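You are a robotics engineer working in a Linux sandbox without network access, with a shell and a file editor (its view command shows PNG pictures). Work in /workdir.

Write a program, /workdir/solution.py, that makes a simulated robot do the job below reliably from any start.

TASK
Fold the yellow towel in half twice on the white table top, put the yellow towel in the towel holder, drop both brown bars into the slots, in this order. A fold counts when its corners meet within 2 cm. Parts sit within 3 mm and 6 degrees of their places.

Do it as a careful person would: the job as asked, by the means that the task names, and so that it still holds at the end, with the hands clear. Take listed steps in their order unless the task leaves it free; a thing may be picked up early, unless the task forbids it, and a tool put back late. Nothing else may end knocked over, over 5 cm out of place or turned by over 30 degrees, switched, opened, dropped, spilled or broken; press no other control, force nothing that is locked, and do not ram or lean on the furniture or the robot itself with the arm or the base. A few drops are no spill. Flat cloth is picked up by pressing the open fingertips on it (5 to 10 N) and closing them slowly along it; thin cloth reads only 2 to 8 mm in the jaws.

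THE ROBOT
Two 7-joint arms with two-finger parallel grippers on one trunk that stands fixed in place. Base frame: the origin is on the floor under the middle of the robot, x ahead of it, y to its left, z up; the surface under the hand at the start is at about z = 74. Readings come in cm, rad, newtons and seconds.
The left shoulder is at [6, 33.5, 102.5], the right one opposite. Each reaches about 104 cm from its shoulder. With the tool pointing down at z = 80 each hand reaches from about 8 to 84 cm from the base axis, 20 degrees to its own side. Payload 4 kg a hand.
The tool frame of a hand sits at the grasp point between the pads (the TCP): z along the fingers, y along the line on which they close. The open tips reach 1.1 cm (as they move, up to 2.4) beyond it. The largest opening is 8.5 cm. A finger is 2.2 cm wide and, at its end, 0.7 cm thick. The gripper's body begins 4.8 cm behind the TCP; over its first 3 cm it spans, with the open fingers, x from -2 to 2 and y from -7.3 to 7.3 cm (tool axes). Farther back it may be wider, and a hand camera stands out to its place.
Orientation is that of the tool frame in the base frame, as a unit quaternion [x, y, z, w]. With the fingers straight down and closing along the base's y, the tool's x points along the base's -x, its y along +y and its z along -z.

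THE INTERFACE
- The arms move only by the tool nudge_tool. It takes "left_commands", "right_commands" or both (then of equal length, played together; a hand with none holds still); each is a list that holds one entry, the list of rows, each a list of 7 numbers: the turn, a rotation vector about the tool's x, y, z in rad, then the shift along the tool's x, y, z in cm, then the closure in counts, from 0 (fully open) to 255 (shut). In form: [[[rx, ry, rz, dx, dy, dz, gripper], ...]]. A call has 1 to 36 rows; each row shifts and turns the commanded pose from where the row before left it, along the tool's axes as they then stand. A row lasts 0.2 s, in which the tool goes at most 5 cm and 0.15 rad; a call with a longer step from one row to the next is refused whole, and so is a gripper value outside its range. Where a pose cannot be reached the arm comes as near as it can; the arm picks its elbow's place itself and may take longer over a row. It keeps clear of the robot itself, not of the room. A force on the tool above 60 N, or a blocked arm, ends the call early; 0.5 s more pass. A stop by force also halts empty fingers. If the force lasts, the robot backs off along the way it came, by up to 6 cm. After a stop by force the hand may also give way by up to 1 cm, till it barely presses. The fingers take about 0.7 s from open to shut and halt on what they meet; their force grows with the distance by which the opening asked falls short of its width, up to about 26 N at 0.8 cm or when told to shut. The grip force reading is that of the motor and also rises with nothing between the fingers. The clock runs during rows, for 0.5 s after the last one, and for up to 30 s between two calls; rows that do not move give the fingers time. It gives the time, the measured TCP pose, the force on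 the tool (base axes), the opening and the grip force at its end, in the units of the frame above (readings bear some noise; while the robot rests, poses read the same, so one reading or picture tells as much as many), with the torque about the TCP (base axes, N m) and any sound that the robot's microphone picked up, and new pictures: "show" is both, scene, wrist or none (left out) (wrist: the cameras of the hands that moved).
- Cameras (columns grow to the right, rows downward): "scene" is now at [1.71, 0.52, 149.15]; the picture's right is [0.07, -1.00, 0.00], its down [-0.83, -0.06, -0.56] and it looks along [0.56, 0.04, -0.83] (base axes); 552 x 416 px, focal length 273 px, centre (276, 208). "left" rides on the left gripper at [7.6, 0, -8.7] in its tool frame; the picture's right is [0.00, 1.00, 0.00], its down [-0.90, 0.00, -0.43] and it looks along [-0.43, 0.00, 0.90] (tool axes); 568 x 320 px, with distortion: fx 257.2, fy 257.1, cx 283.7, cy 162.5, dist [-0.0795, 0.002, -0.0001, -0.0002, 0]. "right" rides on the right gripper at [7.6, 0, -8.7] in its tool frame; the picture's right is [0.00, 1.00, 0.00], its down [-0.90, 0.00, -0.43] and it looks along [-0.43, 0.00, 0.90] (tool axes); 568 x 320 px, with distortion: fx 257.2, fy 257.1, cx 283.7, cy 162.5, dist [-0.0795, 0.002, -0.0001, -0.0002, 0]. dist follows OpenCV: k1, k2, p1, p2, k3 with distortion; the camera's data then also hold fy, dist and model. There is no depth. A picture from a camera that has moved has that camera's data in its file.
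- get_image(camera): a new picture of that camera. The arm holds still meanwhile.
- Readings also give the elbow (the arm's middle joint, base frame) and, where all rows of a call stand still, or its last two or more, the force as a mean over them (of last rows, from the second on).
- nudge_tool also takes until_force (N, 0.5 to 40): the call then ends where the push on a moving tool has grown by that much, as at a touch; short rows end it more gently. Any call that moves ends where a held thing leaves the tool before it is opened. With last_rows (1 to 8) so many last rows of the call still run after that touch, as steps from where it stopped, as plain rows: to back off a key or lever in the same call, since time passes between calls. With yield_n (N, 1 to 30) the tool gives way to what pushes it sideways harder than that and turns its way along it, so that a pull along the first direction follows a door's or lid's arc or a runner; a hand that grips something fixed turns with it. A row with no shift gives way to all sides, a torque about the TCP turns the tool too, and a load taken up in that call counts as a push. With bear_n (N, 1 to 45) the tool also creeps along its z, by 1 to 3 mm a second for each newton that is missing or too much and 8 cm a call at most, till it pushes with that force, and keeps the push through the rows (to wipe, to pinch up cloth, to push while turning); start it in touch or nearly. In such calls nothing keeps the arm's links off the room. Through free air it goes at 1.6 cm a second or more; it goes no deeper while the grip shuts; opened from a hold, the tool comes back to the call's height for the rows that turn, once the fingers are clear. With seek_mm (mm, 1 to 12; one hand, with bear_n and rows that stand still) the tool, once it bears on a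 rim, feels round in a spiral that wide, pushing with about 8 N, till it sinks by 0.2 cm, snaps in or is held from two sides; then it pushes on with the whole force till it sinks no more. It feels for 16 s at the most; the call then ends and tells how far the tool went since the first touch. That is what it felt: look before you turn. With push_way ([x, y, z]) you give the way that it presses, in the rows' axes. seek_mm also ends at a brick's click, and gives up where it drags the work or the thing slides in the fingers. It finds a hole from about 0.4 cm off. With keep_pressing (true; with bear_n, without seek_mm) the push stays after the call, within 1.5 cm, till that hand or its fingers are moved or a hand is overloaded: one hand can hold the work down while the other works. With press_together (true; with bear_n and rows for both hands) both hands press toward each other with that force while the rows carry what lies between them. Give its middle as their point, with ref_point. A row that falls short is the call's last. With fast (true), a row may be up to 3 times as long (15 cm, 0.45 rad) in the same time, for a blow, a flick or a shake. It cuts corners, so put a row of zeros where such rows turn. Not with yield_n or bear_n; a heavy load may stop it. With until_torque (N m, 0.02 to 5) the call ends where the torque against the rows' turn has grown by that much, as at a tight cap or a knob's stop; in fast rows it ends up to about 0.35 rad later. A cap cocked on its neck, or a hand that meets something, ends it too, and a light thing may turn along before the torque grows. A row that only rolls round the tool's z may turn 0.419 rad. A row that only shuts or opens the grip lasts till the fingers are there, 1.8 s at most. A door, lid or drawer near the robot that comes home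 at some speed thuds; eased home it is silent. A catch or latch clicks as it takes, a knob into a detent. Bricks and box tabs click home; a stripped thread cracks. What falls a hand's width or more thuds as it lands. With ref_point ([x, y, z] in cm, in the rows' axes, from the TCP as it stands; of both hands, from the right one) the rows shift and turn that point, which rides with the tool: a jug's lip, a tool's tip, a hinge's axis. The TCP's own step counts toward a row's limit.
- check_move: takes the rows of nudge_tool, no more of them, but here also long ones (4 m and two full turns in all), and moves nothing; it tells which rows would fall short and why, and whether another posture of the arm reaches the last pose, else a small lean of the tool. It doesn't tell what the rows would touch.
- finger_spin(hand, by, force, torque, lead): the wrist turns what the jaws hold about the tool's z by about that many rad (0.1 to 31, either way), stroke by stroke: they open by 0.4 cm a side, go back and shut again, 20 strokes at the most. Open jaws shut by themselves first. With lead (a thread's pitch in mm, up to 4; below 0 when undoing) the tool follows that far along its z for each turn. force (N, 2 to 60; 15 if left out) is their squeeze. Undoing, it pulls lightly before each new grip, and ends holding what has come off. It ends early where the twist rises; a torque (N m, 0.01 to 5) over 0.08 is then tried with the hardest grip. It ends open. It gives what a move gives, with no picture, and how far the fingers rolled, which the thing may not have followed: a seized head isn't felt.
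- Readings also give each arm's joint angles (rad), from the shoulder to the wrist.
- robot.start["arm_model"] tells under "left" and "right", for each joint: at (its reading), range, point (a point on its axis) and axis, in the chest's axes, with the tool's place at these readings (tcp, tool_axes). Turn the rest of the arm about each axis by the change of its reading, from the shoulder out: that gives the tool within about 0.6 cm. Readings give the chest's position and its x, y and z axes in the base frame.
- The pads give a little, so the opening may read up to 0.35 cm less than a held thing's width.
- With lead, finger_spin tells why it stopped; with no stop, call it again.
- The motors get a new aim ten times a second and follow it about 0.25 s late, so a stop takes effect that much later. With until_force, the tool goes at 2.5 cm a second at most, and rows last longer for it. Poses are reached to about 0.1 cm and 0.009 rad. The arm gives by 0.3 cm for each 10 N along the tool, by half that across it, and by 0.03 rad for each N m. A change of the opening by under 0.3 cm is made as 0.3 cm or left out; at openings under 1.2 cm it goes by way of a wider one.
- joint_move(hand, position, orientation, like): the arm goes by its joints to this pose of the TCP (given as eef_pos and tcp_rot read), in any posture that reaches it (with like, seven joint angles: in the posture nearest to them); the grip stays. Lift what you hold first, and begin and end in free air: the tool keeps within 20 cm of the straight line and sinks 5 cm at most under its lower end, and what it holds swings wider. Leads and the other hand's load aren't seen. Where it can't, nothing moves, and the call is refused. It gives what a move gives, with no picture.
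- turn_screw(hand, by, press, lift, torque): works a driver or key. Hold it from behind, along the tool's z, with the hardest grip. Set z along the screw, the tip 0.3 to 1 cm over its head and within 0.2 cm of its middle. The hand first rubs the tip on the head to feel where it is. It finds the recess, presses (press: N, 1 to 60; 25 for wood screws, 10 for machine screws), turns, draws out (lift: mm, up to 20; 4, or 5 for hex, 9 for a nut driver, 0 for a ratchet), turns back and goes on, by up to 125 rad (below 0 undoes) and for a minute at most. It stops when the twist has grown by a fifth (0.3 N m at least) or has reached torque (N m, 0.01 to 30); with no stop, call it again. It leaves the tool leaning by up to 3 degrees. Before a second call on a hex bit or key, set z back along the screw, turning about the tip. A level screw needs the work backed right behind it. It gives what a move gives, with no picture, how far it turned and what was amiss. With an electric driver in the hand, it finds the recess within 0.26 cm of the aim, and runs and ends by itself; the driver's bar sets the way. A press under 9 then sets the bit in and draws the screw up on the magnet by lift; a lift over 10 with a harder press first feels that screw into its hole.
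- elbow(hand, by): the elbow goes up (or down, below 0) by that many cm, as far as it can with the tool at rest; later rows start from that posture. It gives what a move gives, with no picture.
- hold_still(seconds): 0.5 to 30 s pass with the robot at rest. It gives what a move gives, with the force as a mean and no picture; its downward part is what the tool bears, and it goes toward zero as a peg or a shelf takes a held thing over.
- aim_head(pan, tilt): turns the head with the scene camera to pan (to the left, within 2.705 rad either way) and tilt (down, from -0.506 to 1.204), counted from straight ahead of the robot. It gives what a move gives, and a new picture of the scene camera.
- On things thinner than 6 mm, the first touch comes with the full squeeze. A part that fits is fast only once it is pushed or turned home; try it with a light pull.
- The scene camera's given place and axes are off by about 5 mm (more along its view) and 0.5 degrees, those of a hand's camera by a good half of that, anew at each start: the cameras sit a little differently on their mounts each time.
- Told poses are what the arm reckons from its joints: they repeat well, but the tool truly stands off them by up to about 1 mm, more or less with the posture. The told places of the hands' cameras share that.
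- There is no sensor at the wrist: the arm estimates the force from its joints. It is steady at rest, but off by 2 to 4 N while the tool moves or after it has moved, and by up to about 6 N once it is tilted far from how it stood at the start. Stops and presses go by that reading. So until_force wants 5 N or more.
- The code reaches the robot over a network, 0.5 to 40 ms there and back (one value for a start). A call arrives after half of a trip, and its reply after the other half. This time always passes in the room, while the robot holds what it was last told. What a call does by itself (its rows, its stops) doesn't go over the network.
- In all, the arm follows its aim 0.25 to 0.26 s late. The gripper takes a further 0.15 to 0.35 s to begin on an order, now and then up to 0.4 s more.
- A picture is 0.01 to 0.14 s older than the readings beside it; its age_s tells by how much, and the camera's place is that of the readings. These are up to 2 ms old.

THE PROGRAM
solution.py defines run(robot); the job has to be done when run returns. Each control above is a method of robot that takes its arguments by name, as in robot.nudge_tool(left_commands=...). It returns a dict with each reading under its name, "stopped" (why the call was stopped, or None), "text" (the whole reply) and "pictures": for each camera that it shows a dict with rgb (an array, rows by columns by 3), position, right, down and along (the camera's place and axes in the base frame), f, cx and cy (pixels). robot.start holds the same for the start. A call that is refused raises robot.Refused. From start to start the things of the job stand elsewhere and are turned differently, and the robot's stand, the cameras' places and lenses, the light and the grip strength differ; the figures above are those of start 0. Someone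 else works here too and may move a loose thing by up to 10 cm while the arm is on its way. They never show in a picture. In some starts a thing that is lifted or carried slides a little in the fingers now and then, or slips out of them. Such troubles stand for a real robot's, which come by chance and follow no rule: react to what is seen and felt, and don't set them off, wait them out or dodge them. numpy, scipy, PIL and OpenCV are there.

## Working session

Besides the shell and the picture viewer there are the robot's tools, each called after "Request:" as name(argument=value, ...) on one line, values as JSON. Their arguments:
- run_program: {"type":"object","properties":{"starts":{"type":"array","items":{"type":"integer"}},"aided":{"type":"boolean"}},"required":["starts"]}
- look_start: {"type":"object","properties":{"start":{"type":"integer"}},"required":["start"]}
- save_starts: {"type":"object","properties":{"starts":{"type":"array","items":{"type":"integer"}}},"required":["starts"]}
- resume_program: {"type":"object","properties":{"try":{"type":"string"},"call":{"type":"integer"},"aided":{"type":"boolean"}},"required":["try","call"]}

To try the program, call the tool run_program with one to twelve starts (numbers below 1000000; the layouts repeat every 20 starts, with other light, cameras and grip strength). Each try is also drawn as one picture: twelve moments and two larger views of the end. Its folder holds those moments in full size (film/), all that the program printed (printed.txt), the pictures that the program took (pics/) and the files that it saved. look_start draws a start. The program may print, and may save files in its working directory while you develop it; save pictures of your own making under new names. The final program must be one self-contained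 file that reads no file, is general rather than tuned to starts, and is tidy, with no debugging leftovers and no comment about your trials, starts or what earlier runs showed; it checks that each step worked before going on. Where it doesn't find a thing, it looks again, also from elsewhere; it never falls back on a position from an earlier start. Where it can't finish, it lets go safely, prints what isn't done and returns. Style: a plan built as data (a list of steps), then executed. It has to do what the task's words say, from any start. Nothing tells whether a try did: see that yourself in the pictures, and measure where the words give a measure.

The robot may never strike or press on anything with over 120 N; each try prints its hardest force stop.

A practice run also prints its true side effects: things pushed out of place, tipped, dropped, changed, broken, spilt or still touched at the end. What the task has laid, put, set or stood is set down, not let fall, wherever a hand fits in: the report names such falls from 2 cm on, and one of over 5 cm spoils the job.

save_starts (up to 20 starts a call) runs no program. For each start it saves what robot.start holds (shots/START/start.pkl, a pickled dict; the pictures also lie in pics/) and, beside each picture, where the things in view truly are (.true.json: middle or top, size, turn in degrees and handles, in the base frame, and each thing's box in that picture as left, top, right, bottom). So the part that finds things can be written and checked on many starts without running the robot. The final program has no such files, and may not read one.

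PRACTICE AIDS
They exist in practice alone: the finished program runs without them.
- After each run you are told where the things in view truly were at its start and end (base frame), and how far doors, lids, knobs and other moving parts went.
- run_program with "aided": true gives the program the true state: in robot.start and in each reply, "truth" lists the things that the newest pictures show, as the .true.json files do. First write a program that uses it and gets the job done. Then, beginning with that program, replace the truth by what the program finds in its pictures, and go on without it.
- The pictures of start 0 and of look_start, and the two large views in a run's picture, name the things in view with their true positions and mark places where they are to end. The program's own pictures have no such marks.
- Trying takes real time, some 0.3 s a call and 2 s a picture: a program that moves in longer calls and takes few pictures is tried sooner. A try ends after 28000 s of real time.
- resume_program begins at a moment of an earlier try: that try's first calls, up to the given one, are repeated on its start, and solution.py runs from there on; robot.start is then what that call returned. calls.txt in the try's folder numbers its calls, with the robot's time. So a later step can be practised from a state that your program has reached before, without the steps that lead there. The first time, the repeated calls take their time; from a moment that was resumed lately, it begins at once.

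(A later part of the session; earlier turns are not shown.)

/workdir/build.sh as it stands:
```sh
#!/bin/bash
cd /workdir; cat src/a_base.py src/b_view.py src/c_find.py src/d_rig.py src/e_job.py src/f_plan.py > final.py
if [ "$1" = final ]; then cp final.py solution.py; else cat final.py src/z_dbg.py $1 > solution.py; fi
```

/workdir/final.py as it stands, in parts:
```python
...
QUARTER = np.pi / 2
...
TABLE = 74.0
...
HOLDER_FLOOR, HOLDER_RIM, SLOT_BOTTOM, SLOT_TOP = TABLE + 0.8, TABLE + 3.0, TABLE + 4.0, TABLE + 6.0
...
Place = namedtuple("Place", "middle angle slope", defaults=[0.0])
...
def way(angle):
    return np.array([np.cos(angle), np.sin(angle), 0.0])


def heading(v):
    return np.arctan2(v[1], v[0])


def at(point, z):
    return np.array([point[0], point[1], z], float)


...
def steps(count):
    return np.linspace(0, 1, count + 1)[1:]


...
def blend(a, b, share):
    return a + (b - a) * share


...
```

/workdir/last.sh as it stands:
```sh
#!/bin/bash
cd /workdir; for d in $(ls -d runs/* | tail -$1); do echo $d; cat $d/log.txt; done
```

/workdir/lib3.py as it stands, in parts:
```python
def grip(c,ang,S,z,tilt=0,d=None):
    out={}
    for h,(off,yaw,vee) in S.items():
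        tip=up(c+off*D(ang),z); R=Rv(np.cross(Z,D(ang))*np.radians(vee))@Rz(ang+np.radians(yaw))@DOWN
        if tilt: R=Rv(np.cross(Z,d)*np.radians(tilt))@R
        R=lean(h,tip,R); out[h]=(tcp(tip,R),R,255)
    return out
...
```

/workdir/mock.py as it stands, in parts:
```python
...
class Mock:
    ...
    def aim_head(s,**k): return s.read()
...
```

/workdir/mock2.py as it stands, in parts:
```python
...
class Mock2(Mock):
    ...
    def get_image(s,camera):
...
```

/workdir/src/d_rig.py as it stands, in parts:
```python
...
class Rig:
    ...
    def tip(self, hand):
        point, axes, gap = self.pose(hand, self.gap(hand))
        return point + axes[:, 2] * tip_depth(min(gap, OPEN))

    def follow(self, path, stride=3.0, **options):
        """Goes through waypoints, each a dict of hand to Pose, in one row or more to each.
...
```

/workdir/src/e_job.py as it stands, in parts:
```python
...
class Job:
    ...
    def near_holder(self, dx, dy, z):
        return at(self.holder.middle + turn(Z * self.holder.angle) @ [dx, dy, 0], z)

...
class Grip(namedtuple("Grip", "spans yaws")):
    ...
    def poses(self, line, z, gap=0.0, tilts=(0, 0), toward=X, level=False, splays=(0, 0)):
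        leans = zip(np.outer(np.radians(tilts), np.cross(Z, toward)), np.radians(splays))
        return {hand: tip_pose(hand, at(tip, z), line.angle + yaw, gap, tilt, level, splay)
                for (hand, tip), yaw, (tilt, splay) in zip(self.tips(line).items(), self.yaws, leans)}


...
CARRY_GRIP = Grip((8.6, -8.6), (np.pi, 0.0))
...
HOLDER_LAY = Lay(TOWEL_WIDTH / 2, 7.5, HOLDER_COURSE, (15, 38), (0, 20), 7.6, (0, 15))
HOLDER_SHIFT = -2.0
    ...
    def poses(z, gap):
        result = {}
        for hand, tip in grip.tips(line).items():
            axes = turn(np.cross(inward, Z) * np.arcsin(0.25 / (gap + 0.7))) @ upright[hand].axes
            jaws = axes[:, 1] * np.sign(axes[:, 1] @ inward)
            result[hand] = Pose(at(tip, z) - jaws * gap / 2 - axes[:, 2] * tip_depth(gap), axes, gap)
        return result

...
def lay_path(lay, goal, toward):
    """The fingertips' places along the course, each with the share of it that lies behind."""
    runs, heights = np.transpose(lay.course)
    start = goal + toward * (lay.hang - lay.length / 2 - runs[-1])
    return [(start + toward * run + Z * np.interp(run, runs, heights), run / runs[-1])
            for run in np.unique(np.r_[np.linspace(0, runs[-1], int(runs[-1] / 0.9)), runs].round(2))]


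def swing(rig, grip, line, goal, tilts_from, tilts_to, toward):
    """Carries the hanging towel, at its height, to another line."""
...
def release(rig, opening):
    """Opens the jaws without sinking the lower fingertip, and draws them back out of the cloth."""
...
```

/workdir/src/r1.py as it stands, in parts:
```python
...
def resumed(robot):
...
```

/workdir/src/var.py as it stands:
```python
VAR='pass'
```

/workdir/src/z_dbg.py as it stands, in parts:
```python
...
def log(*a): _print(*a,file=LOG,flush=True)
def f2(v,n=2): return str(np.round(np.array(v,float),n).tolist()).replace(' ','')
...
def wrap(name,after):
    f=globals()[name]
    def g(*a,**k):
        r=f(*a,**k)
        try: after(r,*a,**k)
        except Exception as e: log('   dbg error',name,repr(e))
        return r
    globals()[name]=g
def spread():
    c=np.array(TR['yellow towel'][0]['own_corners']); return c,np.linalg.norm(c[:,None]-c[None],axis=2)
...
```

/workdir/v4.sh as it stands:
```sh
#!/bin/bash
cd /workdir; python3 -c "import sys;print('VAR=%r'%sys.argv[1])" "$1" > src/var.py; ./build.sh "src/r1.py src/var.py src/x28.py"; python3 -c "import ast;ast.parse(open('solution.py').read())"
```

```bash
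cd /workdir && cat > src/x28.py <<'E'
def peek(rig,w):
    rig.robot.get_image(camera='right'); c,d=spread(); t=rig.tip('right'); log('   #%d'%SPY.n,w,'tip',f2((t-at(JOB.holder.middle,HOLDER_FLOOR))[1:],1),f2(c[[0,3,2,1]]-at(t,HOLDER_FLOOR),1),'M %.1f'%d.max())
KEEP=0; CUTS=[]
def lay_down(rig, grip, line, lay, goal, toward):
    path = lay_path(lay, goal, toward)
    first, last = np.array(lay.tilts_first), np.array(lay.tilts_last)
    line = swing(rig, grip, line, Place(path[0][0], heading(toward) + QUARTER), first, first, toward)
    lead_in = [(blend(line.middle, path[0][0], share), first, share) for share in steps(4)]
    course = [(point, blend(first, last, share ** 2), blend(1,KEEP,share ** 2)) for point, share in path]
    rows=[grip.poses(Place(point, line.angle), point[2], 0.0, tilts, toward, splays=np.multiply(lay.splays, taut)) for point, tilts, taut in lead_in + course]
    for a,b in zip([0]+CUTS,CUTS+[99]):
        rig.follow(rows[a:b]); peek(rig,'row%d'%b)
    release(rig, lay.release)
def run(robot):
    global JOB
    job,name=resumed(robot); JOB=job; log('VAR',VAR); exec(VAR,globals()); rig=job.rig
    line=Place(at(job.holder.middle,TABLE+19),job.holder.angle)
    lay_down(rig,CARRY_GRIP,line,HOLDER_LAY,job.near_holder(0,HOLDER_SHIFT,HOLDER_FLOOR),way(job.holder.angle-QUARTER))
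    peek(rig,'final'); log('  mid',f2(np.array(TR['yellow towel'][0]['centre'])-at(job.holder.middle,0),1),'top',TR['yellow towel'][0]['top_z'])
    robot.aim_head(pan=2.0,tilt=-0.4)
E
./v4.sh "CUTS=[5,8,11,14,17]"
```

```text
(no output)
```

Request:
resume_program(try="111_start238", call=81, aided=true)

```text
start 238: the program ran to its end; ended at 200 s after 17 calls; force stops 0; side effects: none; picture: runs/122_start238/film.png
truly, at the start (base frame, cm): yellow towel middle [38.2, 4.9, 74.1], its own corners [[54.9, 24.1, 74.1], [25.8, 27.1, 74.1], [21.5, -14.0, 74.1], [50.6, -17.4, 74.1]], 100% lying open; white table top top [53.5, -16.5, 74.0], turned 90.0 degrees; towel holder top [39.0, 40.5, 74.8], turned 90.0 degrees; holder bar middle [48.7, -23.0, 75.0], turned 176.0 degrees; holder bar middle [47.7, -30.1, 75.0], turned -177.0 degrees; towel holder middle [39.0, 40.5, 77.0], turned -90.0 degrees; teal mailer left inner wall middle [33.5, -38.8, 74.1], turned to 0.0 degrees (shut 90.0, open 0.0); teal mailer left lid wing middle [49.6, -46.6, 74.1], turned to 0.0 degrees (shut 90.0, open 0.0); teal mailer left back ear middle [41.4, -45.4, 74.1], turned to 0.0 degrees (shut 90.0, open 0.0); teal mailer left wall top middle [33.5, -41.8, 74.1], turned to 0.0 degrees (shut 90.0, open 0.0); teal mailer left outer wall middle [33.5, -44.7, 74.1], turned to -0.0 degrees (shut 90.0, open 0.0)
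truly, at the end (base frame, cm): yellow towel middle [38.7, 40.1, 75.6], its own corners [[28.0, 45.9, 75.5], [28.5, 45.0, 74.9], [28.8, 46.1, 75.0], [28.6, 46.2, 75.4]], 22% lying open; towel holder top [39.0, 40.5, 74.8], turned 90.0 degrees; towel holder middle [39.0, 40.5, 77.0], turned -90.0 degrees
truly, parts that move: teal mailer left inner wall turns from 90 (shut) to 0 (open) degrees: 0 at the start, 0 to 0 on the way, 0 at the end; teal mailer left lid wing turns from 90 (shut) to 0 (open) degrees: 0 at the start, 0 to 0 on the way, 0 at the end; teal mailer left back ear turns from 90 (shut) to 0 (open) degrees: 0 at the start, 0 to 0 on the way, 0 at the end; teal mailer left wall top turns from 90 (shut) to 0 (open) degrees: 0 at the start, 0 to 0 on the way, 0 at the end; teal mailer left outer wall turns from 90 (shut) to 0 (open) degrees: -0 at the start, -0 to -0 on the way, -0 at the end
```

```bash
cd /workdir && ./v4.sh "CUTS=[14]; KEEP=0.6"
```

```text
(no output)
```

Request:
resume_program(try="111_start238", call=81, aided=true)

```text
start 238: the program ran to its end; ended at 197 s after 9 calls; force stops 0; side effects: none; picture: runs/123_start238/film.png
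truly, at the start (base frame, cm): yellow towel middle [38.2, 4.9, 74.1], its own corners [[54.9, 24.1, 74.1], [25.8, 27.1, 74.1], [21.5, -14.0, 74.1], [50.6, -17.4, 74.1]], 100% lying open; white table top top [53.5, -16.5, 74.0], turned 90.0 degrees; towel holder top [39.0, 40.5, 74.8], turned 90.0 degrees; holder bar middle [48.7, -23.0, 75.0], turned 176.0 degrees; holder bar middle [47.7, -30.1, 75.0], turned -177.0 degrees; towel holder middle [39.0, 40.5, 77.0], turned -90.0 degrees; teal mailer left inner wall middle [33.5, -38.8, 74.1], turned to 0.0 degrees (shut 90.0, open 0.0); teal mailer left lid wing middle [49.6, -46.6, 74.1], turned to 0.0 degrees (shut 90.0, open 0.0); teal mailer left back ear middle [41.4, -45.4, 74.1], turned to 0.0 degrees (shut 90.0, open 0.0); teal mailer left wall top middle [33.5, -41.8, 74.1], turned to 0.0 degrees (shut 90.0, open 0.0); teal mailer left outer wall middle [33.5, -44.7, 74.1], turned to -0.0 degrees (shut 90.0, open 0.0)
truly, at the end (base frame, cm): yellow towel middle [38.8, 40.3, 75.7], its own corners [[28.2, 46.1, 75.5], [28.8, 45.5, 74.9], [29.0, 46.2, 75.0], [28.8, 46.3, 75.5]], 21% lying open; towel holder top [39.0, 40.5, 74.8], turned 90.0 degrees; towel holder middle [39.0, 40.5, 77.0], turned -90.0 degrees
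truly, parts that move: teal mailer left inner wall turns from 90 (shut) to 0 (open) degrees: 0 at the start, 0 to 0 on the way, 0 at the end; teal mailer left lid wing turns from 90 (shut) to 0 (open) degrees: 0 at the start, 0 to 0 on the way, 0 at the end; teal mailer left back ear turns from 90 (shut) to 0 (open) degrees: 0 at the start, 0 to 0 on the way, 0 at the end; teal mailer left wall top turns from 90 (shut) to 0 (open) degrees: 0 at the start, 0 to 0 on the way, 0 at the end; teal mailer left outer wall turns from 90 (shut) to 0 (open) degrees: -0 at the start, -0 to -0 on the way, -0 at the end
```

```bash
cd /workdir && ./last.sh 2; python3 - <<'E'
import cv2,numpy as np,glob
d=sorted(glob.glob('runs/*'))[-2]
fs=sorted(glob.glob(d+'/pics/*_right.png'))[:6]
ims=[cv2.imread(f)[40:300,150:520] for f in fs]
cv2.imwrite('/tmp/a.png',cv2.resize(np.vstack([np.hstack(ims[:3]),np.hstack(ims[3:6])]),None,fx=1.3,fy=1.3,interpolation=cv2.INTER_CUBIC))
E
```

```text
runs/122_start238
111_238:81
VAR CUTS=[5,8,11,14,17]
   #3 row5 tip [8.7,7.5] [[-2.1,0.7,1.9],[-1.4,1.0,0.9],[-1.3,0.3,0.7],[-0.8,-0.7,0.6]] M 2.3
   #5 row8 tip [6.4,6.2] [[-2.2,2.9,1.3],[-1.4,3.0,0.2],[-1.3,2.6,0.1],[-0.8,0.7,0.1]] M 2.9
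   #7 row11 tip [3.5,5.2] [[-2.3,3.6,0.7],[-1.5,4.4,0.3],[-1.3,4.2,0.1],[-1.6,3.0,0.1]] M 1.4
   #9 row14 tip [1.1,3.6] [[-2.3,5.1,0.7],[-1.5,5.9,0.6],[-1.3,5.8,0.2],[-1.6,4.6,0.1]] M 1.4
   #11 row17 tip [0.2,3.0] [[-2.2,5.4,0.8],[-1.4,6.2,0.7],[-1.3,6.2,0.2],[-1.6,5.0,0.1]] M 1.4
   #13 row99 tip [-2.0,1.0] [[-1.5,5.1,4.0],[-1.4,7.3,0.7],[-1.3,7.2,0.2],[-1.6,6.1,0.1]] M 4.3
   #16 final tip [-4.0,12.6] [[-2.0,9.3,0.7],[-1.4,9.6,0.6],[-1.2,9.5,0.2],[-1.5,8.4,0.1]] M 1.3
  mid [-0.3,-0.5,75.6] top 78.6
runs/123_start238
111_238:81
VAR CUTS=[14]; KEEP=0.6
   #3 row14 tip [1.3,3.7] [[-2.3,5.0,0.8],[-1.6,5.8,0.6],[-1.4,5.7,0.2],[-1.6,4.8,0.1]] M 1.3
   #5 row99 tip [-1.9,1.0] [[-0.9,4.2,5.1],[-1.4,7.2,0.7],[-1.3,7.0,0.2],[-1.4,6.3,0.1]] M 5.7
   #8 final tip [-4.0,12.5] [[-2.8,9.5,0.7],[-2.2,9.7,0.7],[-2.0,9.6,0.2],[-2.2,8.9,0.1]] M 1.0
  mid [-0.2,-0.3,75.7] top 78.6
```

View /tmp/a.png

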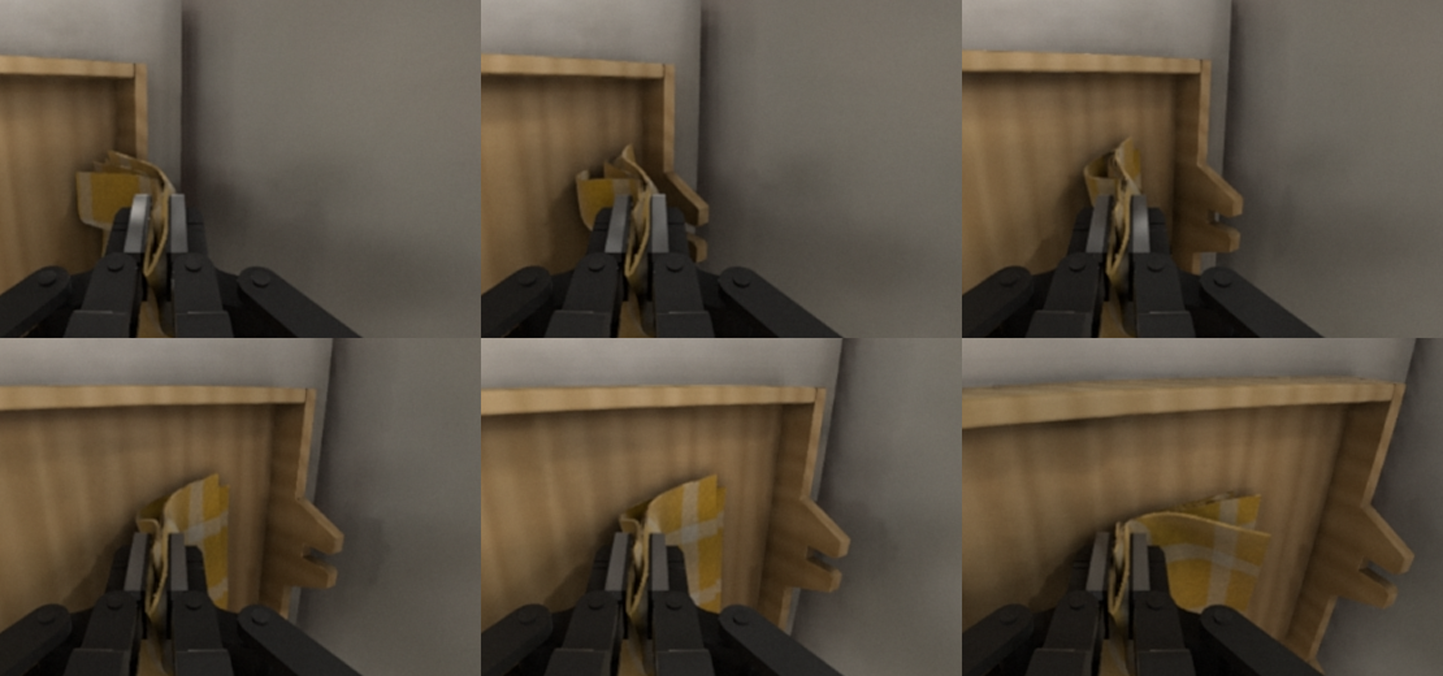

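```bash
cd /workdir && cat > src/x30.py <<'E'
PLAN=PLAN[:4]
_release=release
def release(rig,opening):
    if TAG[0].startswith('put'):
        rig.robot.get_image(camera='right'); c,d=spread(); log('   #%d end'%SPY.n,f2(c[[3,2,1]]-c[0],1))
    _release(rig,opening)
def _fin(r,job):
    c,d=spread(); log('  final',f2(c[[3,2,1]]-c[0],1))
wrap('stowed',_fin)
PLAN=[s._replace(check=stowed) if s.name.startswith('put') else s for s in PLAN]
def away(robot):
    robot.aim_head(pan=2.0,tilt=-0.4)
E
./build.sh src/x30.py; cat > sum2.sh <<'E'
#!/bin/bash
cd /workdir; for d in runs/$1_*; do echo -n "${d#runs/} "; grep -E "towel sides|hang|stowed|#[0-9]+ end|final|PRINT.*:|reach" $d/log.txt | grep -v "row 1$" | tail -n +6 | sed -E 's/.*own (\[\[.*\]\]).*/T \1/; s/.*hang (\[\[.*\]\]).*/H \1/; s/.*end (\[\[.*\]\]).*/E \1/;s/.*final (\[\[.*\]\]).*/F \1/; s/.*stowed (\w+) (M [0-9.]+) (mid [^ ]+).*/\1 \2 \3/' | tr '\n' ' '; echo; done
E
chmod +x sum2.sh
```

```text
(no output)
```

Request:
run_program(starts=[241,242,244,248,249,256,257,258,245,250,240,243], aided=true)

```text
start 241: the program ran to its end; ended at 208 s after 101 calls; force stops 0; side effects: none; picture: runs/124_start241/film.png
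truly, at the start (base frame, cm): yellow towel middle [43.3, -4.2, 74.1], its own corners [[56.6, 17.5, 74.1], [27.4, 15.6, 74.1], [30.0, -25.7, 74.1], [59.2, -24.1, 74.1]], 100% lying open; white table top top [53.5, -26.5, 74.0], turned 90.0 degrees; towel holder top [39.0, 30.5, 74.8], turned 90.0 degrees; holder bar middle [51.8, -33.0, 75.0], turned 176.0 degrees; holder bar middle [38.9, -39.4, 75.0], turned 176.0 degrees; towel holder middle [39.0, 30.5, 77.0], turned -90.0 degrees; teal mailer left inner wall middle [33.5, -48.8, 74.1], turned to 0.0 degrees (shut 90.0, open 0.0); teal mailer left wall top middle [33.5, -51.8, 74.1], turned to 0.0 degrees (shut 90.0, open 0.0); teal mailer left back ear middle [41.4, -55.4, 74.1], turned to 0.0 degrees (shut 90.0, open 0.0); teal mailer left lid wing middle [49.6, -56.6, 74.1], turned to 0.0 degrees (shut 90.0, open 0.0); teal mailer left outer wall middle [33.5, -54.7, 74.1], turned to -0.0 degrees (shut 90.0, open 0.0); teal mailer left front ear middle [25.6, -55.4, 74.1], turned to -0.0 degrees (shut 90.0, open 0.0)
truly, at the end (base frame, cm): yellow towel middle [38.9, 29.5, 75.4], its own corners [[28.9, 36.7, 75.2], [29.5, 33.6, 74.9], [29.4, 36.6, 74.9], [29.1, 36.7, 75.1]], 25% lying open; towel holder top [39.0, 30.5, 74.8], turned 90.0 degrees; towel holder middle [39.0, 30.5, 77.0], turned -90.0 degrees; teal mailer left outer wall middle [33.5, -54.7, 74.1], turned to -0.0 degrees (shut 90.0, open 0.0); teal mailer left back ear middle [41.4, -55.4, 74.1], turned to 0.0 degrees (shut 90.0, open 0.0); teal mailer left wall top middle [33.5, -51.8, 74.1], turned to 0.0 degrees (shut 90.0, open 0.0); teal mailer middle [33.5, -66.0, 74.1], turned -90.0 degrees; teal mailer left inner wall middle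 [33.5, -48.8, 74.1], turned to 0.0 degrees (shut 90.0, open 0.0); teal mailer back wall middle [41.6, -66.0, 74.1], turned to -0.0 degrees (shut 90.0, open 0.0); teal mailer left front ear middle [25.6, -55.4, 74.1], turned to -0.0 degrees (shut 90.0, open 0.0); teal mailer front wall middle [25.5, -66.0, 74.1], turned to 0.0 degrees (shut 90.0, open 0.0); teal mailer left lid wing middle [49.6, -56.6, 74.1], turned to 0.0 degrees (shut 90.0, open 0.0); teal mailer lid middle [49.5, -66.0, 74.1], turned to -0.0 degrees (shut 90.0, open 0.0); teal mailer right back ear middle [41.4, -76.6, 74.1], turned to 0.0 degrees (shut 90.0, open 0.0); teal mailer right outer wall middle [33.5, -77.2, 74.1], turned to -0.0 degrees (shut 90.0, open 0.0); teal mailer right front ear middle [25.6, -76.6, 74.1], turned to -0.0 degrees (shut 90.0, open 0.0)
truly, parts that move: teal mailer left inner wall turns from 90 (shut) to 0 (open) degrees: 0 at the start, 0 to 0 on the way, 0 at the end; teal mailer left wall top turns from 90 (shut) to 0 (open) degrees: 0 at the start, 0 to 0 on the way, 0 at the end; teal mailer left back ear turns from 90 (shut) to 0 (open) degrees: 0 at the start, 0 to 0 on the way, 0 at the end; teal mailer left lid wing turns from 90 (shut) to 0 (open) degrees: 0 at the start, 0 to 0 on the way, 0 at the end; teal mailer left outer wall turns from 90 (shut) to 0 (open) degrees: -0 at the start, -0 to -0 on the way, -0 at the end; teal mailer left front ear turns from 90 (shut) to 0 (open) degrees: -0 at the start, -0 to -0 on the way, -0 at the end; teal mailer back wall turns from 90 (shut) to 0 (open) degrees: -0 at the start, -0 to -0 on the way, -0 at the end; teal mailer front wall turns from 90 (shut) to 0 (open) degrees: 0 at the start, 0 to 0 on the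 way, 0 at the end
Done.

start 242: the program ran to its end; ended at 203 s after 101 calls; force stops 0; side effects: none; picture: runs/124_start242/film.png
truly, at the start (base frame, cm): yellow towel middle [40.0, -1.5, 74.1], its own corners [[54.6, 19.3, 74.1], [25.4, 19.3, 74.1], [25.4, -22.1, 74.1], [54.7, -22.4, 74.1]], 99% lying open; white table top top [53.5, -21.5, 74.0], turned 90.0 degrees; towel holder top [39.0, 35.5, 74.8], turned 90.0 degrees; holder bar middle [54.0, -26.9, 75.0], turned -176.0 degrees; holder bar middle [37.5, -38.5, 75.0], turned 171.0 degrees; teal mailer left inner wall middle [33.5, -43.8, 74.1], turned to 0.0 degrees (shut 90.0, open 0.0); teal mailer left wall top middle [33.5, -46.8, 74.1], turned to 0.0 degrees (shut 90.0, open 0.0); teal mailer left back ear middle [41.4, -50.4, 74.1], turned to 0.0 degrees (shut 90.0, open 0.0); teal mailer left lid wing middle [49.6, -51.6, 74.1], turned to 0.0 degrees (shut 90.0, open 0.0); towel holder middle [39.0, 35.5, 77.0], turned -90.0 degrees; teal mailer left outer wall middle [33.5, -49.7, 74.1], turned to -0.0 degrees (shut 90.0, open 0.0); teal mailer left front ear middle [25.6, -50.4, 74.1], turned to -0.0 degrees (shut 90.0, open 0.0); teal mailer lid middle [49.5, -61.0, 74.1], turned to -0.0 degrees (shut 90.0, open 0.0)
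truly, at the end (base frame, cm): yellow towel middle [39.0, 35.0, 75.9], its own corners [[28.9, 41.2, 75.5], [29.3, 38.1, 74.9], [29.5, 41.1, 74.9], [29.4, 41.3, 75.1]], 21% lying open; towel holder top [39.0, 35.5, 74.8], turned 90.0 degrees; towel holder middle [39.0, 35.5, 77.0], turned -90.0 degrees; teal mailer middle [33.5, -61.0, 74.1], turned -90.0 degrees; teal mailer back wall middle [41.6, -61.0, 74.1], turned to -0.0 degrees (shut 90.0, open 0.0); teal mailer left outer wall middle [33.5, -49.7, 74.1], turned to -0.0 degrees (shut 90.0, open 0.0); teal mailer left back ear middle [41.4, -50.4, 74.1], turned to 0.0 degrees (shut 90.0, open 0.0); teal mailer front wall middle [25.5, -61.0, 74.1], turned to 0.0 degrees (shut 90.0, open 0.0); teal mailer left wall top middle [33.5, -46.8, 74.1], turned to 0.0 degrees (shut 90.0, open 0.0); teal mailer left front ear middle [25.6, -50.4, 74.1], turned to -0.0 degrees (shut 90.0, open 0.0); teal mailer lid middle [49.5, -61.0, 74.1], turned to -0.0 degrees (shut 90.0, open 0.0); teal mailer left inner wall middle [33.5, -43.8, 74.1], turned to 0.0 degrees (shut 90.0, open 0.0); teal mailer right outer wall middle [33.5, -72.2, 74.1], turned to -0.0 degrees (shut 90.0, open 0.0); teal mailer right back ear middle [41.4, -71.6, 74.1], turned to 0.0 degrees (shut 90.0, open 0.0); teal mailer left lid wing middle [49.6, -51.6, 74.1], turned to 0.0 degrees (shut 90.0, open 0.0); teal mailer right front ear middle [25.6, -71.6, 74.1], turned to -0.0 degrees (shut 90.0, open 0.0)
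truly, parts that move: teal mailer left inner wall turns from 90 (shut) to 0 (open) degrees: 0 at the start, 0 to 0 on the way, 0 at the end; teal mailer left wall top turns from 90 (shut) to 0 (open) degrees: 0 at the start, 0 to 0 on the way, 0 at the end; teal mailer left back ear turns from 90 (shut) to 0 (open) degrees: 0 at the start, 0 to 0 on the way, 0 at the end; teal mailer left lid wing turns from 90 (shut) to 0 (open) degrees: 0 at the start, 0 to 0 on the way, 0 at the end; teal mailer left outer wall turns from 90 (shut) to 0 (open) degrees: -0 at the start, -0 to -0 on the way, -0 at the end; teal mailer left front ear turns from 90 (shut) to 0 (open) degrees: -0 at the start, -0 to -0 on the way, -0 at the end; teal mailer lid turns from 90 (shut) to 0 (open) degrees: -0 at the start, -0 to -0 on the way, -0 at the end; teal mailer back wall turns from 90 (shut) to 0 (open) degrees: -0 at the start, -0 to -0 on the way, -0 at the end
Done.

start 244: the program ran to its end; ended at 198 s after 97 calls; force stops 0; side effects: none; picture: runs/124_start244/film.png
truly, at the start (base frame, cm): yellow towel middle [45.0, -6.5, 74.1], its own corners [[59.7, 14.3, 74.1], [30.4, 14.3, 74.1], [30.3, -27.1, 74.1], [59.6, -27.4, 74.1]], 99% lying open; white table top top [58.5, -26.5, 74.0], turned 90.0 degrees; towel holder top [44.0, 30.5, 74.8], turned 90.0 degrees; holder bar middle [41.3, -28.9, 75.0], turned 180.0 degrees; holder bar middle [40.6, -39.3, 75.0], turned 151.0 degrees; teal mailer left inner wall middle [38.5, -48.8, 74.1], turned to 0.0 degrees (shut 90.0, open 0.0); towel holder middle [44.0, 30.5, 77.0], turned -90.0 degrees; teal mailer left wall top middle [38.5, -51.8, 74.1], turned to 0.0 degrees (shut 90.0,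 open 0.0); teal mailer left back ear middle [46.4, -55.4, 74.1], turned to 0.0 degrees (shut 90.0, open 0.0); teal mailer left outer wall middle [38.5, -54.7, 74.1], turned to -0.0 degrees (shut 90.0, open 0.0); teal mailer left lid wing middle [54.6, -56.6, 74.1], turned to 0.0 degrees (shut 90.0, open 0.0); teal mailer left front ear middle [30.6, -55.4, 74.1], turned to -0.0 degrees (shut 90.0, open 0.0)
truly, at the end (base frame, cm): yellow towel middle [44.0, 29.8, 75.7], its own corners [[33.8, 36.0, 75.5], [35.3, 34.3, 74.9], [34.1, 35.7, 75.3], [34.4, 36.0, 75.4]], 21% lying open; towel holder top [44.0, 30.5, 74.8], turned 90.0 degrees; holder bar middle [40.6, -39.3, 75.0], turned 151.0 degrees; towel holder middle [44.0, 30.5, 77.0], turned -90.0 degrees; teal mailer left outer wall middle [38.5, -54.7, 74.1], turned to -0.0 degrees (shut 90.0, open 0.0); teal mailer left front ear middle [30.6, -55.4, 74.1], turned to -0.0 degrees (shut 90.0, open 0.0); teal mailer left wall top middle [38.5, -51.8, 74.1], turned to 0.0 degrees (shut 90.0, open 0.0); teal mailer middle [38.5, -66.0, 74.1], turned -90.0 degrees; teal mailer left inner wall middle [38.5, -48.8, 74.1], turned to 0.0 degrees (shut 90.0, open 0.0); teal mailer front wall middle [30.5, -66.0, 74.1], turned to 0.0 degrees (shut 90.0, open 0.0); teal mailer left back ear middle [46.4, -55.4, 74.1], turned to 0.0 degrees (shut 90.0, open 0.0); teal mailer back wall middle [46.6, -66.0, 74.1], turned to -0.0 degrees (shut 90.0, open 0.0); teal mailer left lid wing middle [54.6, -56.6, 74.1], turned to 0.0 degrees (shut 90.0, open 0.0); teal mailer right front ear middle [30.6, -76.6, 74.1], turned to -0.0 degrees (shut 90.0, open 0.0); teal mailer right outer wall middle [38.5, -77.3, 74.1], turned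 to -0.0 degrees (shut 90.0, open 0.0); teal mailer lid middle [54.4, -66.0, 74.1], turned to -0.0 degrees (shut 90.0, open 0.0)
truly, parts that move: teal mailer left inner wall turns from 90 (shut) to 0 (open) degrees: 0 at the start, 0 to 0 on the way, 0 at the end; teal mailer left wall top turns from 90 (shut) to 0 (open) degrees: 0 at the start, 0 to 0 on the way, 0 at the end; teal mailer left back ear turns from 90 (shut) to 0 (open) degrees: 0 at the start, 0 to 0 on the way, 0 at the end; teal mailer left outer wall turns from 90 (shut) to 0 (open) degrees: -0 at the start, -0 to -0 on the way, -0 at the end; teal mailer left lid wing turns from 90 (shut) to 0 (open) degrees: 0 at the start, 0 to 0 on the way, 0 at the end; teal mailer left front ear turns from 90 (shut) to 0 (open) degrees: -0 at the start, -0 to -0 on the way, -0 at the end; teal mailer front wall turns from 90 (shut) to 0 (open) degrees: 0 at the start, 0 to 0 on the way, 0 at the end; teal mailer back wall turns from 90 (shut) to 0 (open) degrees: -0 at the start, -0 to -0 on the way, -0 at the end
Done.

start 248: the program ran to its end; ended at 199 s after 97 calls; force stops 0; side effects: none; picture: runs/124_start248/film.png
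truly, at the start (base frame, cm): yellow towel middle [45.0, -6.5, 74.1], its own corners [[59.6, 14.3, 74.1], [30.4, 14.3, 74.1], [30.4, -27.1, 74.1], [59.7, -27.4, 74.1]], 99% lying open; white table top top [58.5, -26.5, 74.0], turned 90.0 degrees; towel holder top [44.0, 30.5, 74.8], turned 90.0 degrees; holder bar middle [45.9, -32.8, 75.0], turned 1.0 degrees; holder bar middle [51.3, -44.0, 75.0], turned 168.0 degrees; towel holder middle [44.0, 30.5, 77.0], turned -90.0 degrees; teal mailer left inner wall middle [38.5, -48.8, 74.1], turned to 0.0 degrees (shut 90.0, open 0.0); teal mailer left wall top middle [38.5, -51.7, 74.1], turned to 0.0 degrees (shut 90.0, open 0.0); teal mailer left back ear middle [46.4, -55.4, 74.1], turned to 0.0 degrees (shut 90.0, open 0.0); teal mailer left outer wall middle [38.5, -54.7, 74.1], turned to -0.0 degrees (shut 90.0, open 0.0); teal mailer left lid wing middle [54.6, -56.6, 74.1], turned to 0.0 degrees (shut 90.0, open 0.0)
truly, at the end (base frame, cm): yellow towel middle [43.8, 30.1, 75.6], its own corners [[33.7, 36.3, 75.4], [33.7, 36.0, 74.9], [33.7, 35.9, 75.1], [34.0, 36.3, 75.2]], 21% lying open; towel holder top [44.0, 30.5, 74.8], turned 90.0 degrees; holder bar middle [51.3, -44.0, 75.0], turned 168.0 degrees; towel holder middle [44.0, 30.5, 77.0], turned -90.0 degrees; teal mailer left outer wall middle [38.5, -54.7, 74.1], turned to -0.0 degrees (shut 90.0, open 0.0); teal mailer left front ear middle [30.6, -55.4, 74.1], turned to -0.0 degrees (shut 90.0, open 0.0); teal mailer left wall top middle [38.5, -51.7, 74.1], turned to 0.0 degrees (shut 90.0, open 0.0); teal mailer middle [38.5, -66.0, 74.1], turned -90.0 degrees; teal mailer left inner wall middle [38.5, -48.8, 74.1], turned to 0.0 degrees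 (shut 90.0, open 0.0); teal mailer front wall middle [30.5, -66.0, 74.1], turned to 0.0 degrees (shut 90.0, open 0.0); teal mailer left back ear middle [46.4, -55.4, 74.1], turned to 0.0 degrees (shut 90.0, open 0.0); teal mailer back wall middle [46.6, -66.0, 74.1], turned to -0.0 degrees (shut 90.0, open 0.0); teal mailer left lid wing middle [54.6, -56.6, 74.1], turned to 0.0 degrees (shut 90.0, open 0.0); teal mailer right front ear middle [30.6, -76.6, 74.1], turned to -0.0 degrees (shut 90.0, open 0.0); teal mailer right outer wall middle [38.5, -77.2, 74.1], turned to -0.0 degrees (shut 90.0, open 0.0); teal mailer lid middle [54.5, -66.0, 74.1], turned to -0.0 degrees (shut 90.0, open 0.0)
truly, parts that move: teal mailer left inner wall turns from 90 (shut) to 0 (open) degrees: 0 at the start, 0 to 0 on the way, 0 at the end; teal mailer left wall top turns from 90 (shut) to 0 (open) degrees: 0 at the start, 0 to 0 on the way, 0 at the end; teal mailer left back ear turns from 90 (shut) to 0 (open) degrees: 0 at the start, 0 to 0 on the way, 0 at the end; teal mailer left outer wall turns from 90 (shut) to 0 (open) degrees: -0 at the start, -0 to -0 on the way, -0 at the end; teal mailer left lid wing turns from 90 (shut) to 0 (open) degrees: 0 at the start, 0 to 0 on the way, 0 at the end; teal mailer left front ear turns from 90 (shut) to 0 (open) degrees: -0 at the start, -0 to -0 on the way, -0 at the end; teal mailer front wall turns from 90 (shut) to 0 (open) degrees: 0 at the start, 0 to 0 on the way, 0 at the end; teal mailer back wall turns from 90 (shut) to 0 (open) degrees: -0 at the start, -0 to -0 on the way, -0 at the end
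Done.

start 249: the program ran to its end; ended at 205 s after 97 calls; force stops 0; side effects: none; picture: runs/124_start249/film.png
truly, at the start (base frame, cm): yellow towel middle [43.0, -4.9, 74.1], its own corners [[57.6, 16.0, 74.1], [28.3, 15.8, 74.1], [28.4, -25.6, 74.1], [57.7, -25.7, 74.1]], 99% lying open; white table top top [58.5, -26.5, 74.0], turned 90.0 degrees; towel holder top [44.0, 30.5, 74.8], turned 90.0 degrees; holder bar middle [38.5, -34.3, 75.0], turned -172.0 degrees; holder bar middle [43.5, -41.4, 75.0], turned -4.0 degrees; towel holder middle [44.0, 30.5, 77.0], turned -90.0 degrees; teal mailer left inner wall middle [38.5, -48.8, 74.1], turned to 0.0 degrees (shut 90.0, open 0.0); teal mailer left wall top middle [38.5, -51.7, 74.1], turned to 0.0 degrees (shut 90.0, open 0.0); teal mailer left back ear middle [46.4, -55.4, 74.1], turned to 0.0 degrees (shut 90.0, open 0.0); teal mailer left outer wall middle [38.5, -54.7, 74.1], turned to -0.0 degrees (shut 90.0, open 0.0); teal mailer left lid wing middle [54.6, -56.6, 74.1], turned to 0.0 degrees (shut 90.0, open 0.0); teal mailer left front ear middle [30.6, -55.4, 74.1], turned to -0.0 degrees (shut 90.0, open 0.0)
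truly, at the end (base frame, cm): yellow towel middle [44.7, 29.7, 75.7], its own corners [[34.0, 34.7, 75.4], [35.0, 36.3, 74.9], [34.8, 36.1, 75.1], [35.5, 36.2, 76.0]], 21% lying open; towel holder top [44.0, 30.5, 74.8], turned 90.0 degrees; holder bar middle [43.5, -41.4, 75.0], turned -4.0 degrees; towel holder middle [44.0, 30.5, 77.0], turned -90.0 degrees; teal mailer left outer wall middle [38.5, -54.7, 74.1], turned to -0.0 degrees (shut 90.0, open 0.0); teal mailer left front ear middle [30.6, -55.4, 74.1], turned to -0.0 degrees (shut 90.0, open 0.0); teal mailer left wall top middle [38.5, -51.7, 74.1], turned to 0.0 degrees (shut 90.0, open 0.0); teal mailer middle [38.5, -66.0, 74.1], turned -90.0 degrees; teal mailer left inner wall middle [38.5, -48.8, 74.1], turned to 0.0 degrees (shut 90.0, open 0.0); teal mailer front wall middle [30.5, -66.0, 74.1], turned to 0.0 degrees (shut 90.0, open 0.0); teal mailer left back ear middle [46.4, -55.4, 74.1], turned to 0.0 degrees (shut 90.0, open 0.0); teal mailer back wall middle [46.6, -66.0, 74.1], turned to -0.0 degrees (shut 90.0, open 0.0); teal mailer left lid wing middle [54.6, -56.6, 74.1], turned to 0.0 degrees (shut 90.0, open 0.0); teal mailer right front ear middle [30.6, -76.6, 74.1], turned to -0.0 degrees (shut 90.0, open 0.0); teal mailer right outer wall middle [38.5, -77.2, 74.1], turned to -0.0 degrees (shut 90.0, open 0.0); teal mailer lid middle [54.5, -66.0, 74.1], turned to -0.0 degrees (shut 90.0, open 0.0)
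truly, parts that move: teal mailer left inner wall turns from 90 (shut) to 0 (open) degrees: 0 at the start, 0 to 0 on the way, 0 at the end; teal mailer left wall top turns from 90 (shut) to 0 (open) degrees: 0 at the start, 0 to 0 on the way, 0 at the end; teal mailer left back ear turns from 90 (shut) to 0 (open) degrees: 0 at the start, 0 to 0 on the way, 0 at the end; teal mailer left outer wall turns from 90 (shut) to 0 (open) degrees: -0 at the start, -0 to -0 on the way, -0 at the end; teal mailer left lid wing turns from 90 (shut) to 0 (open) degrees: 0 at the start, 0 to 0 on the way, 0 at the end; teal mailer left front ear turns from 90 (shut) to 0 (open) degrees: -0 at the start, -0 to -0 on the way, -0 at the end; teal mailer front wall turns from 90 (shut) to 0 (open) degrees: 0 at the start, 0 to 0 on the way, 0 at the end; teal mailer back wall turns from 90 (shut) to 0 (open) degrees: -0 at the start, -0 to -0 on the way, -0 at the end
Done.

start 256: the program ran to its end; ended at 197 s after 97 calls; force stops 0; side effects: none; picture: runs/124_start256/film.png
truly, at the start (base frame, cm): yellow towel middle [43.5, 0.1, 74.1], its own corners [[58.2, 20.9, 74.1], [28.9, 20.9, 74.1], [28.8, -20.4, 74.1], [58.1, -20.8, 74.1]], 99% lying open; white table top top [58.5, -21.5, 74.0], turned 90.0 degrees; towel holder top [44.0, 35.5, 74.8], turned 90.0 degrees; holder bar middle [53.2, -25.1, 75.0], turned 180.0 degrees; holder bar middle [56.6, -37.9, 75.0], turned 20.0 degrees; towel holder middle [44.0, 35.5, 77.0], turned -90.0 degrees; teal mailer left inner wall middle [38.5, -43.8, 74.1], turned to 0.0 degrees (shut 90.0, open 0.0); teal mailer left wall top middle [38.5, -46.7, 74.1], turned to 0.0 degrees (shut 90.0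, open 0.0); teal mailer left back ear middle [46.4, -50.4, 74.1], turned to 0.0 degrees (shut 90.0, open 0.0); teal mailer left lid wing middle [54.6, -51.6, 74.1], turned to 0.0 degrees (shut 90.0, open 0.0); teal mailer left outer wall middle [38.5, -49.7, 74.1], turned to -0.0 degrees (shut 90.0, open 0.0)
truly, at the end (base frame, cm): yellow towel middle [44.0, 35.2, 75.6], its own corners [[33.9, 41.5, 75.4], [34.0, 41.3, 74.9], [34.1, 41.4, 75.0], [34.3, 41.5, 75.3]], 21% lying open; towel holder top [44.0, 35.5, 74.8], turned 90.0 degrees; towel holder middle [44.0, 35.5, 77.0], turned -90.0 degrees; teal mailer middle [38.5, -61.0, 74.1], turned -90.0 degrees; teal mailer front wall middle [30.5, -61.0, 74.1], turned to 0.0 degrees (shut 90.0, open 0.0); teal mailer left outer wall middle [38.5, -49.7, 74.1], turned to -0.0 degrees (shut 90.0, open 0.0); teal mailer left front ear middle [30.6, -50.4, 74.1], turned to -0.0 degrees (shut 90.0, open 0.0); teal mailer back wall middle [46.6, -61.0, 74.1], turned to -0.0 degrees (shut 90.0, open 0.0); teal mailer left wall top middle [38.5, -46.7, 74.1], turned to 0.0 degrees (shut 90.0, open 0.0); teal mailer left back ear middle [46.4, -50.4, 74.1], turned to 0.0 degrees (shut 90.0, open 0.0); teal mailer left inner wall middle [38.5, -43.8, 74.1], turned to 0.0 degrees (shut 90.0, open 0.0); teal mailer right outer wall middle [38.5, -72.2, 74.1], turned to -0.0 degrees (shut 90.0, open 0.0); teal mailer right front ear middle [30.6, -71.6, 74.1], turned to -0.0 degrees (shut 90.0, open 0.0); teal mailer right back ear middle [46.4, -71.6, 74.1], turned to 0.0 degrees (shut 90.0, open 0.0); teal mailer right wall top middle [38.5, -75.2, 74.1], turned to 0.0 degrees (shut 90.0, open 0.0); teal mailer lid middle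 [54.5, -61.0, 74.1], turned to -0.0 degrees (shut 90.0, open 0.0)
truly, parts that move: teal mailer left inner wall turns from 90 (shut) to 0 (open) degrees: 0 at the start, 0 to 0 on the way, 0 at the end; teal mailer left wall top turns from 90 (shut) to 0 (open) degrees: 0 at the start, 0 to 0 on the way, 0 at the end; teal mailer left back ear turns from 90 (shut) to 0 (open) degrees: 0 at the start, 0 to 0 on the way, 0 at the end; teal mailer left lid wing turns from 90 (shut) to 0 (open) degrees: 0 at the start, 0 to 0 on the way, 0 at the end; teal mailer left outer wall turns from 90 (shut) to 0 (open) degrees: -0 at the start, -0 to -0 on the way, -0 at the end; teal mailer front wall turns from 90 (shut) to 0 (open) degrees: 0 at the start, 0 to 0 on the way, 0 at the end; teal mailer left front ear turns from 90 (shut) to 0 (open) degrees: -0 at the start, -0 to -0 on the way, -0 at the end; teal mailer back wall turns from 90 (shut) to 0 (open) degrees: -0 at the start, -0 to -0 on the way, -0 at the end
Done.

start 257: the program ran to its end; ended at 202 s after 97 calls; force stops 0; side effects: none; picture: runs/124_start257/film.png
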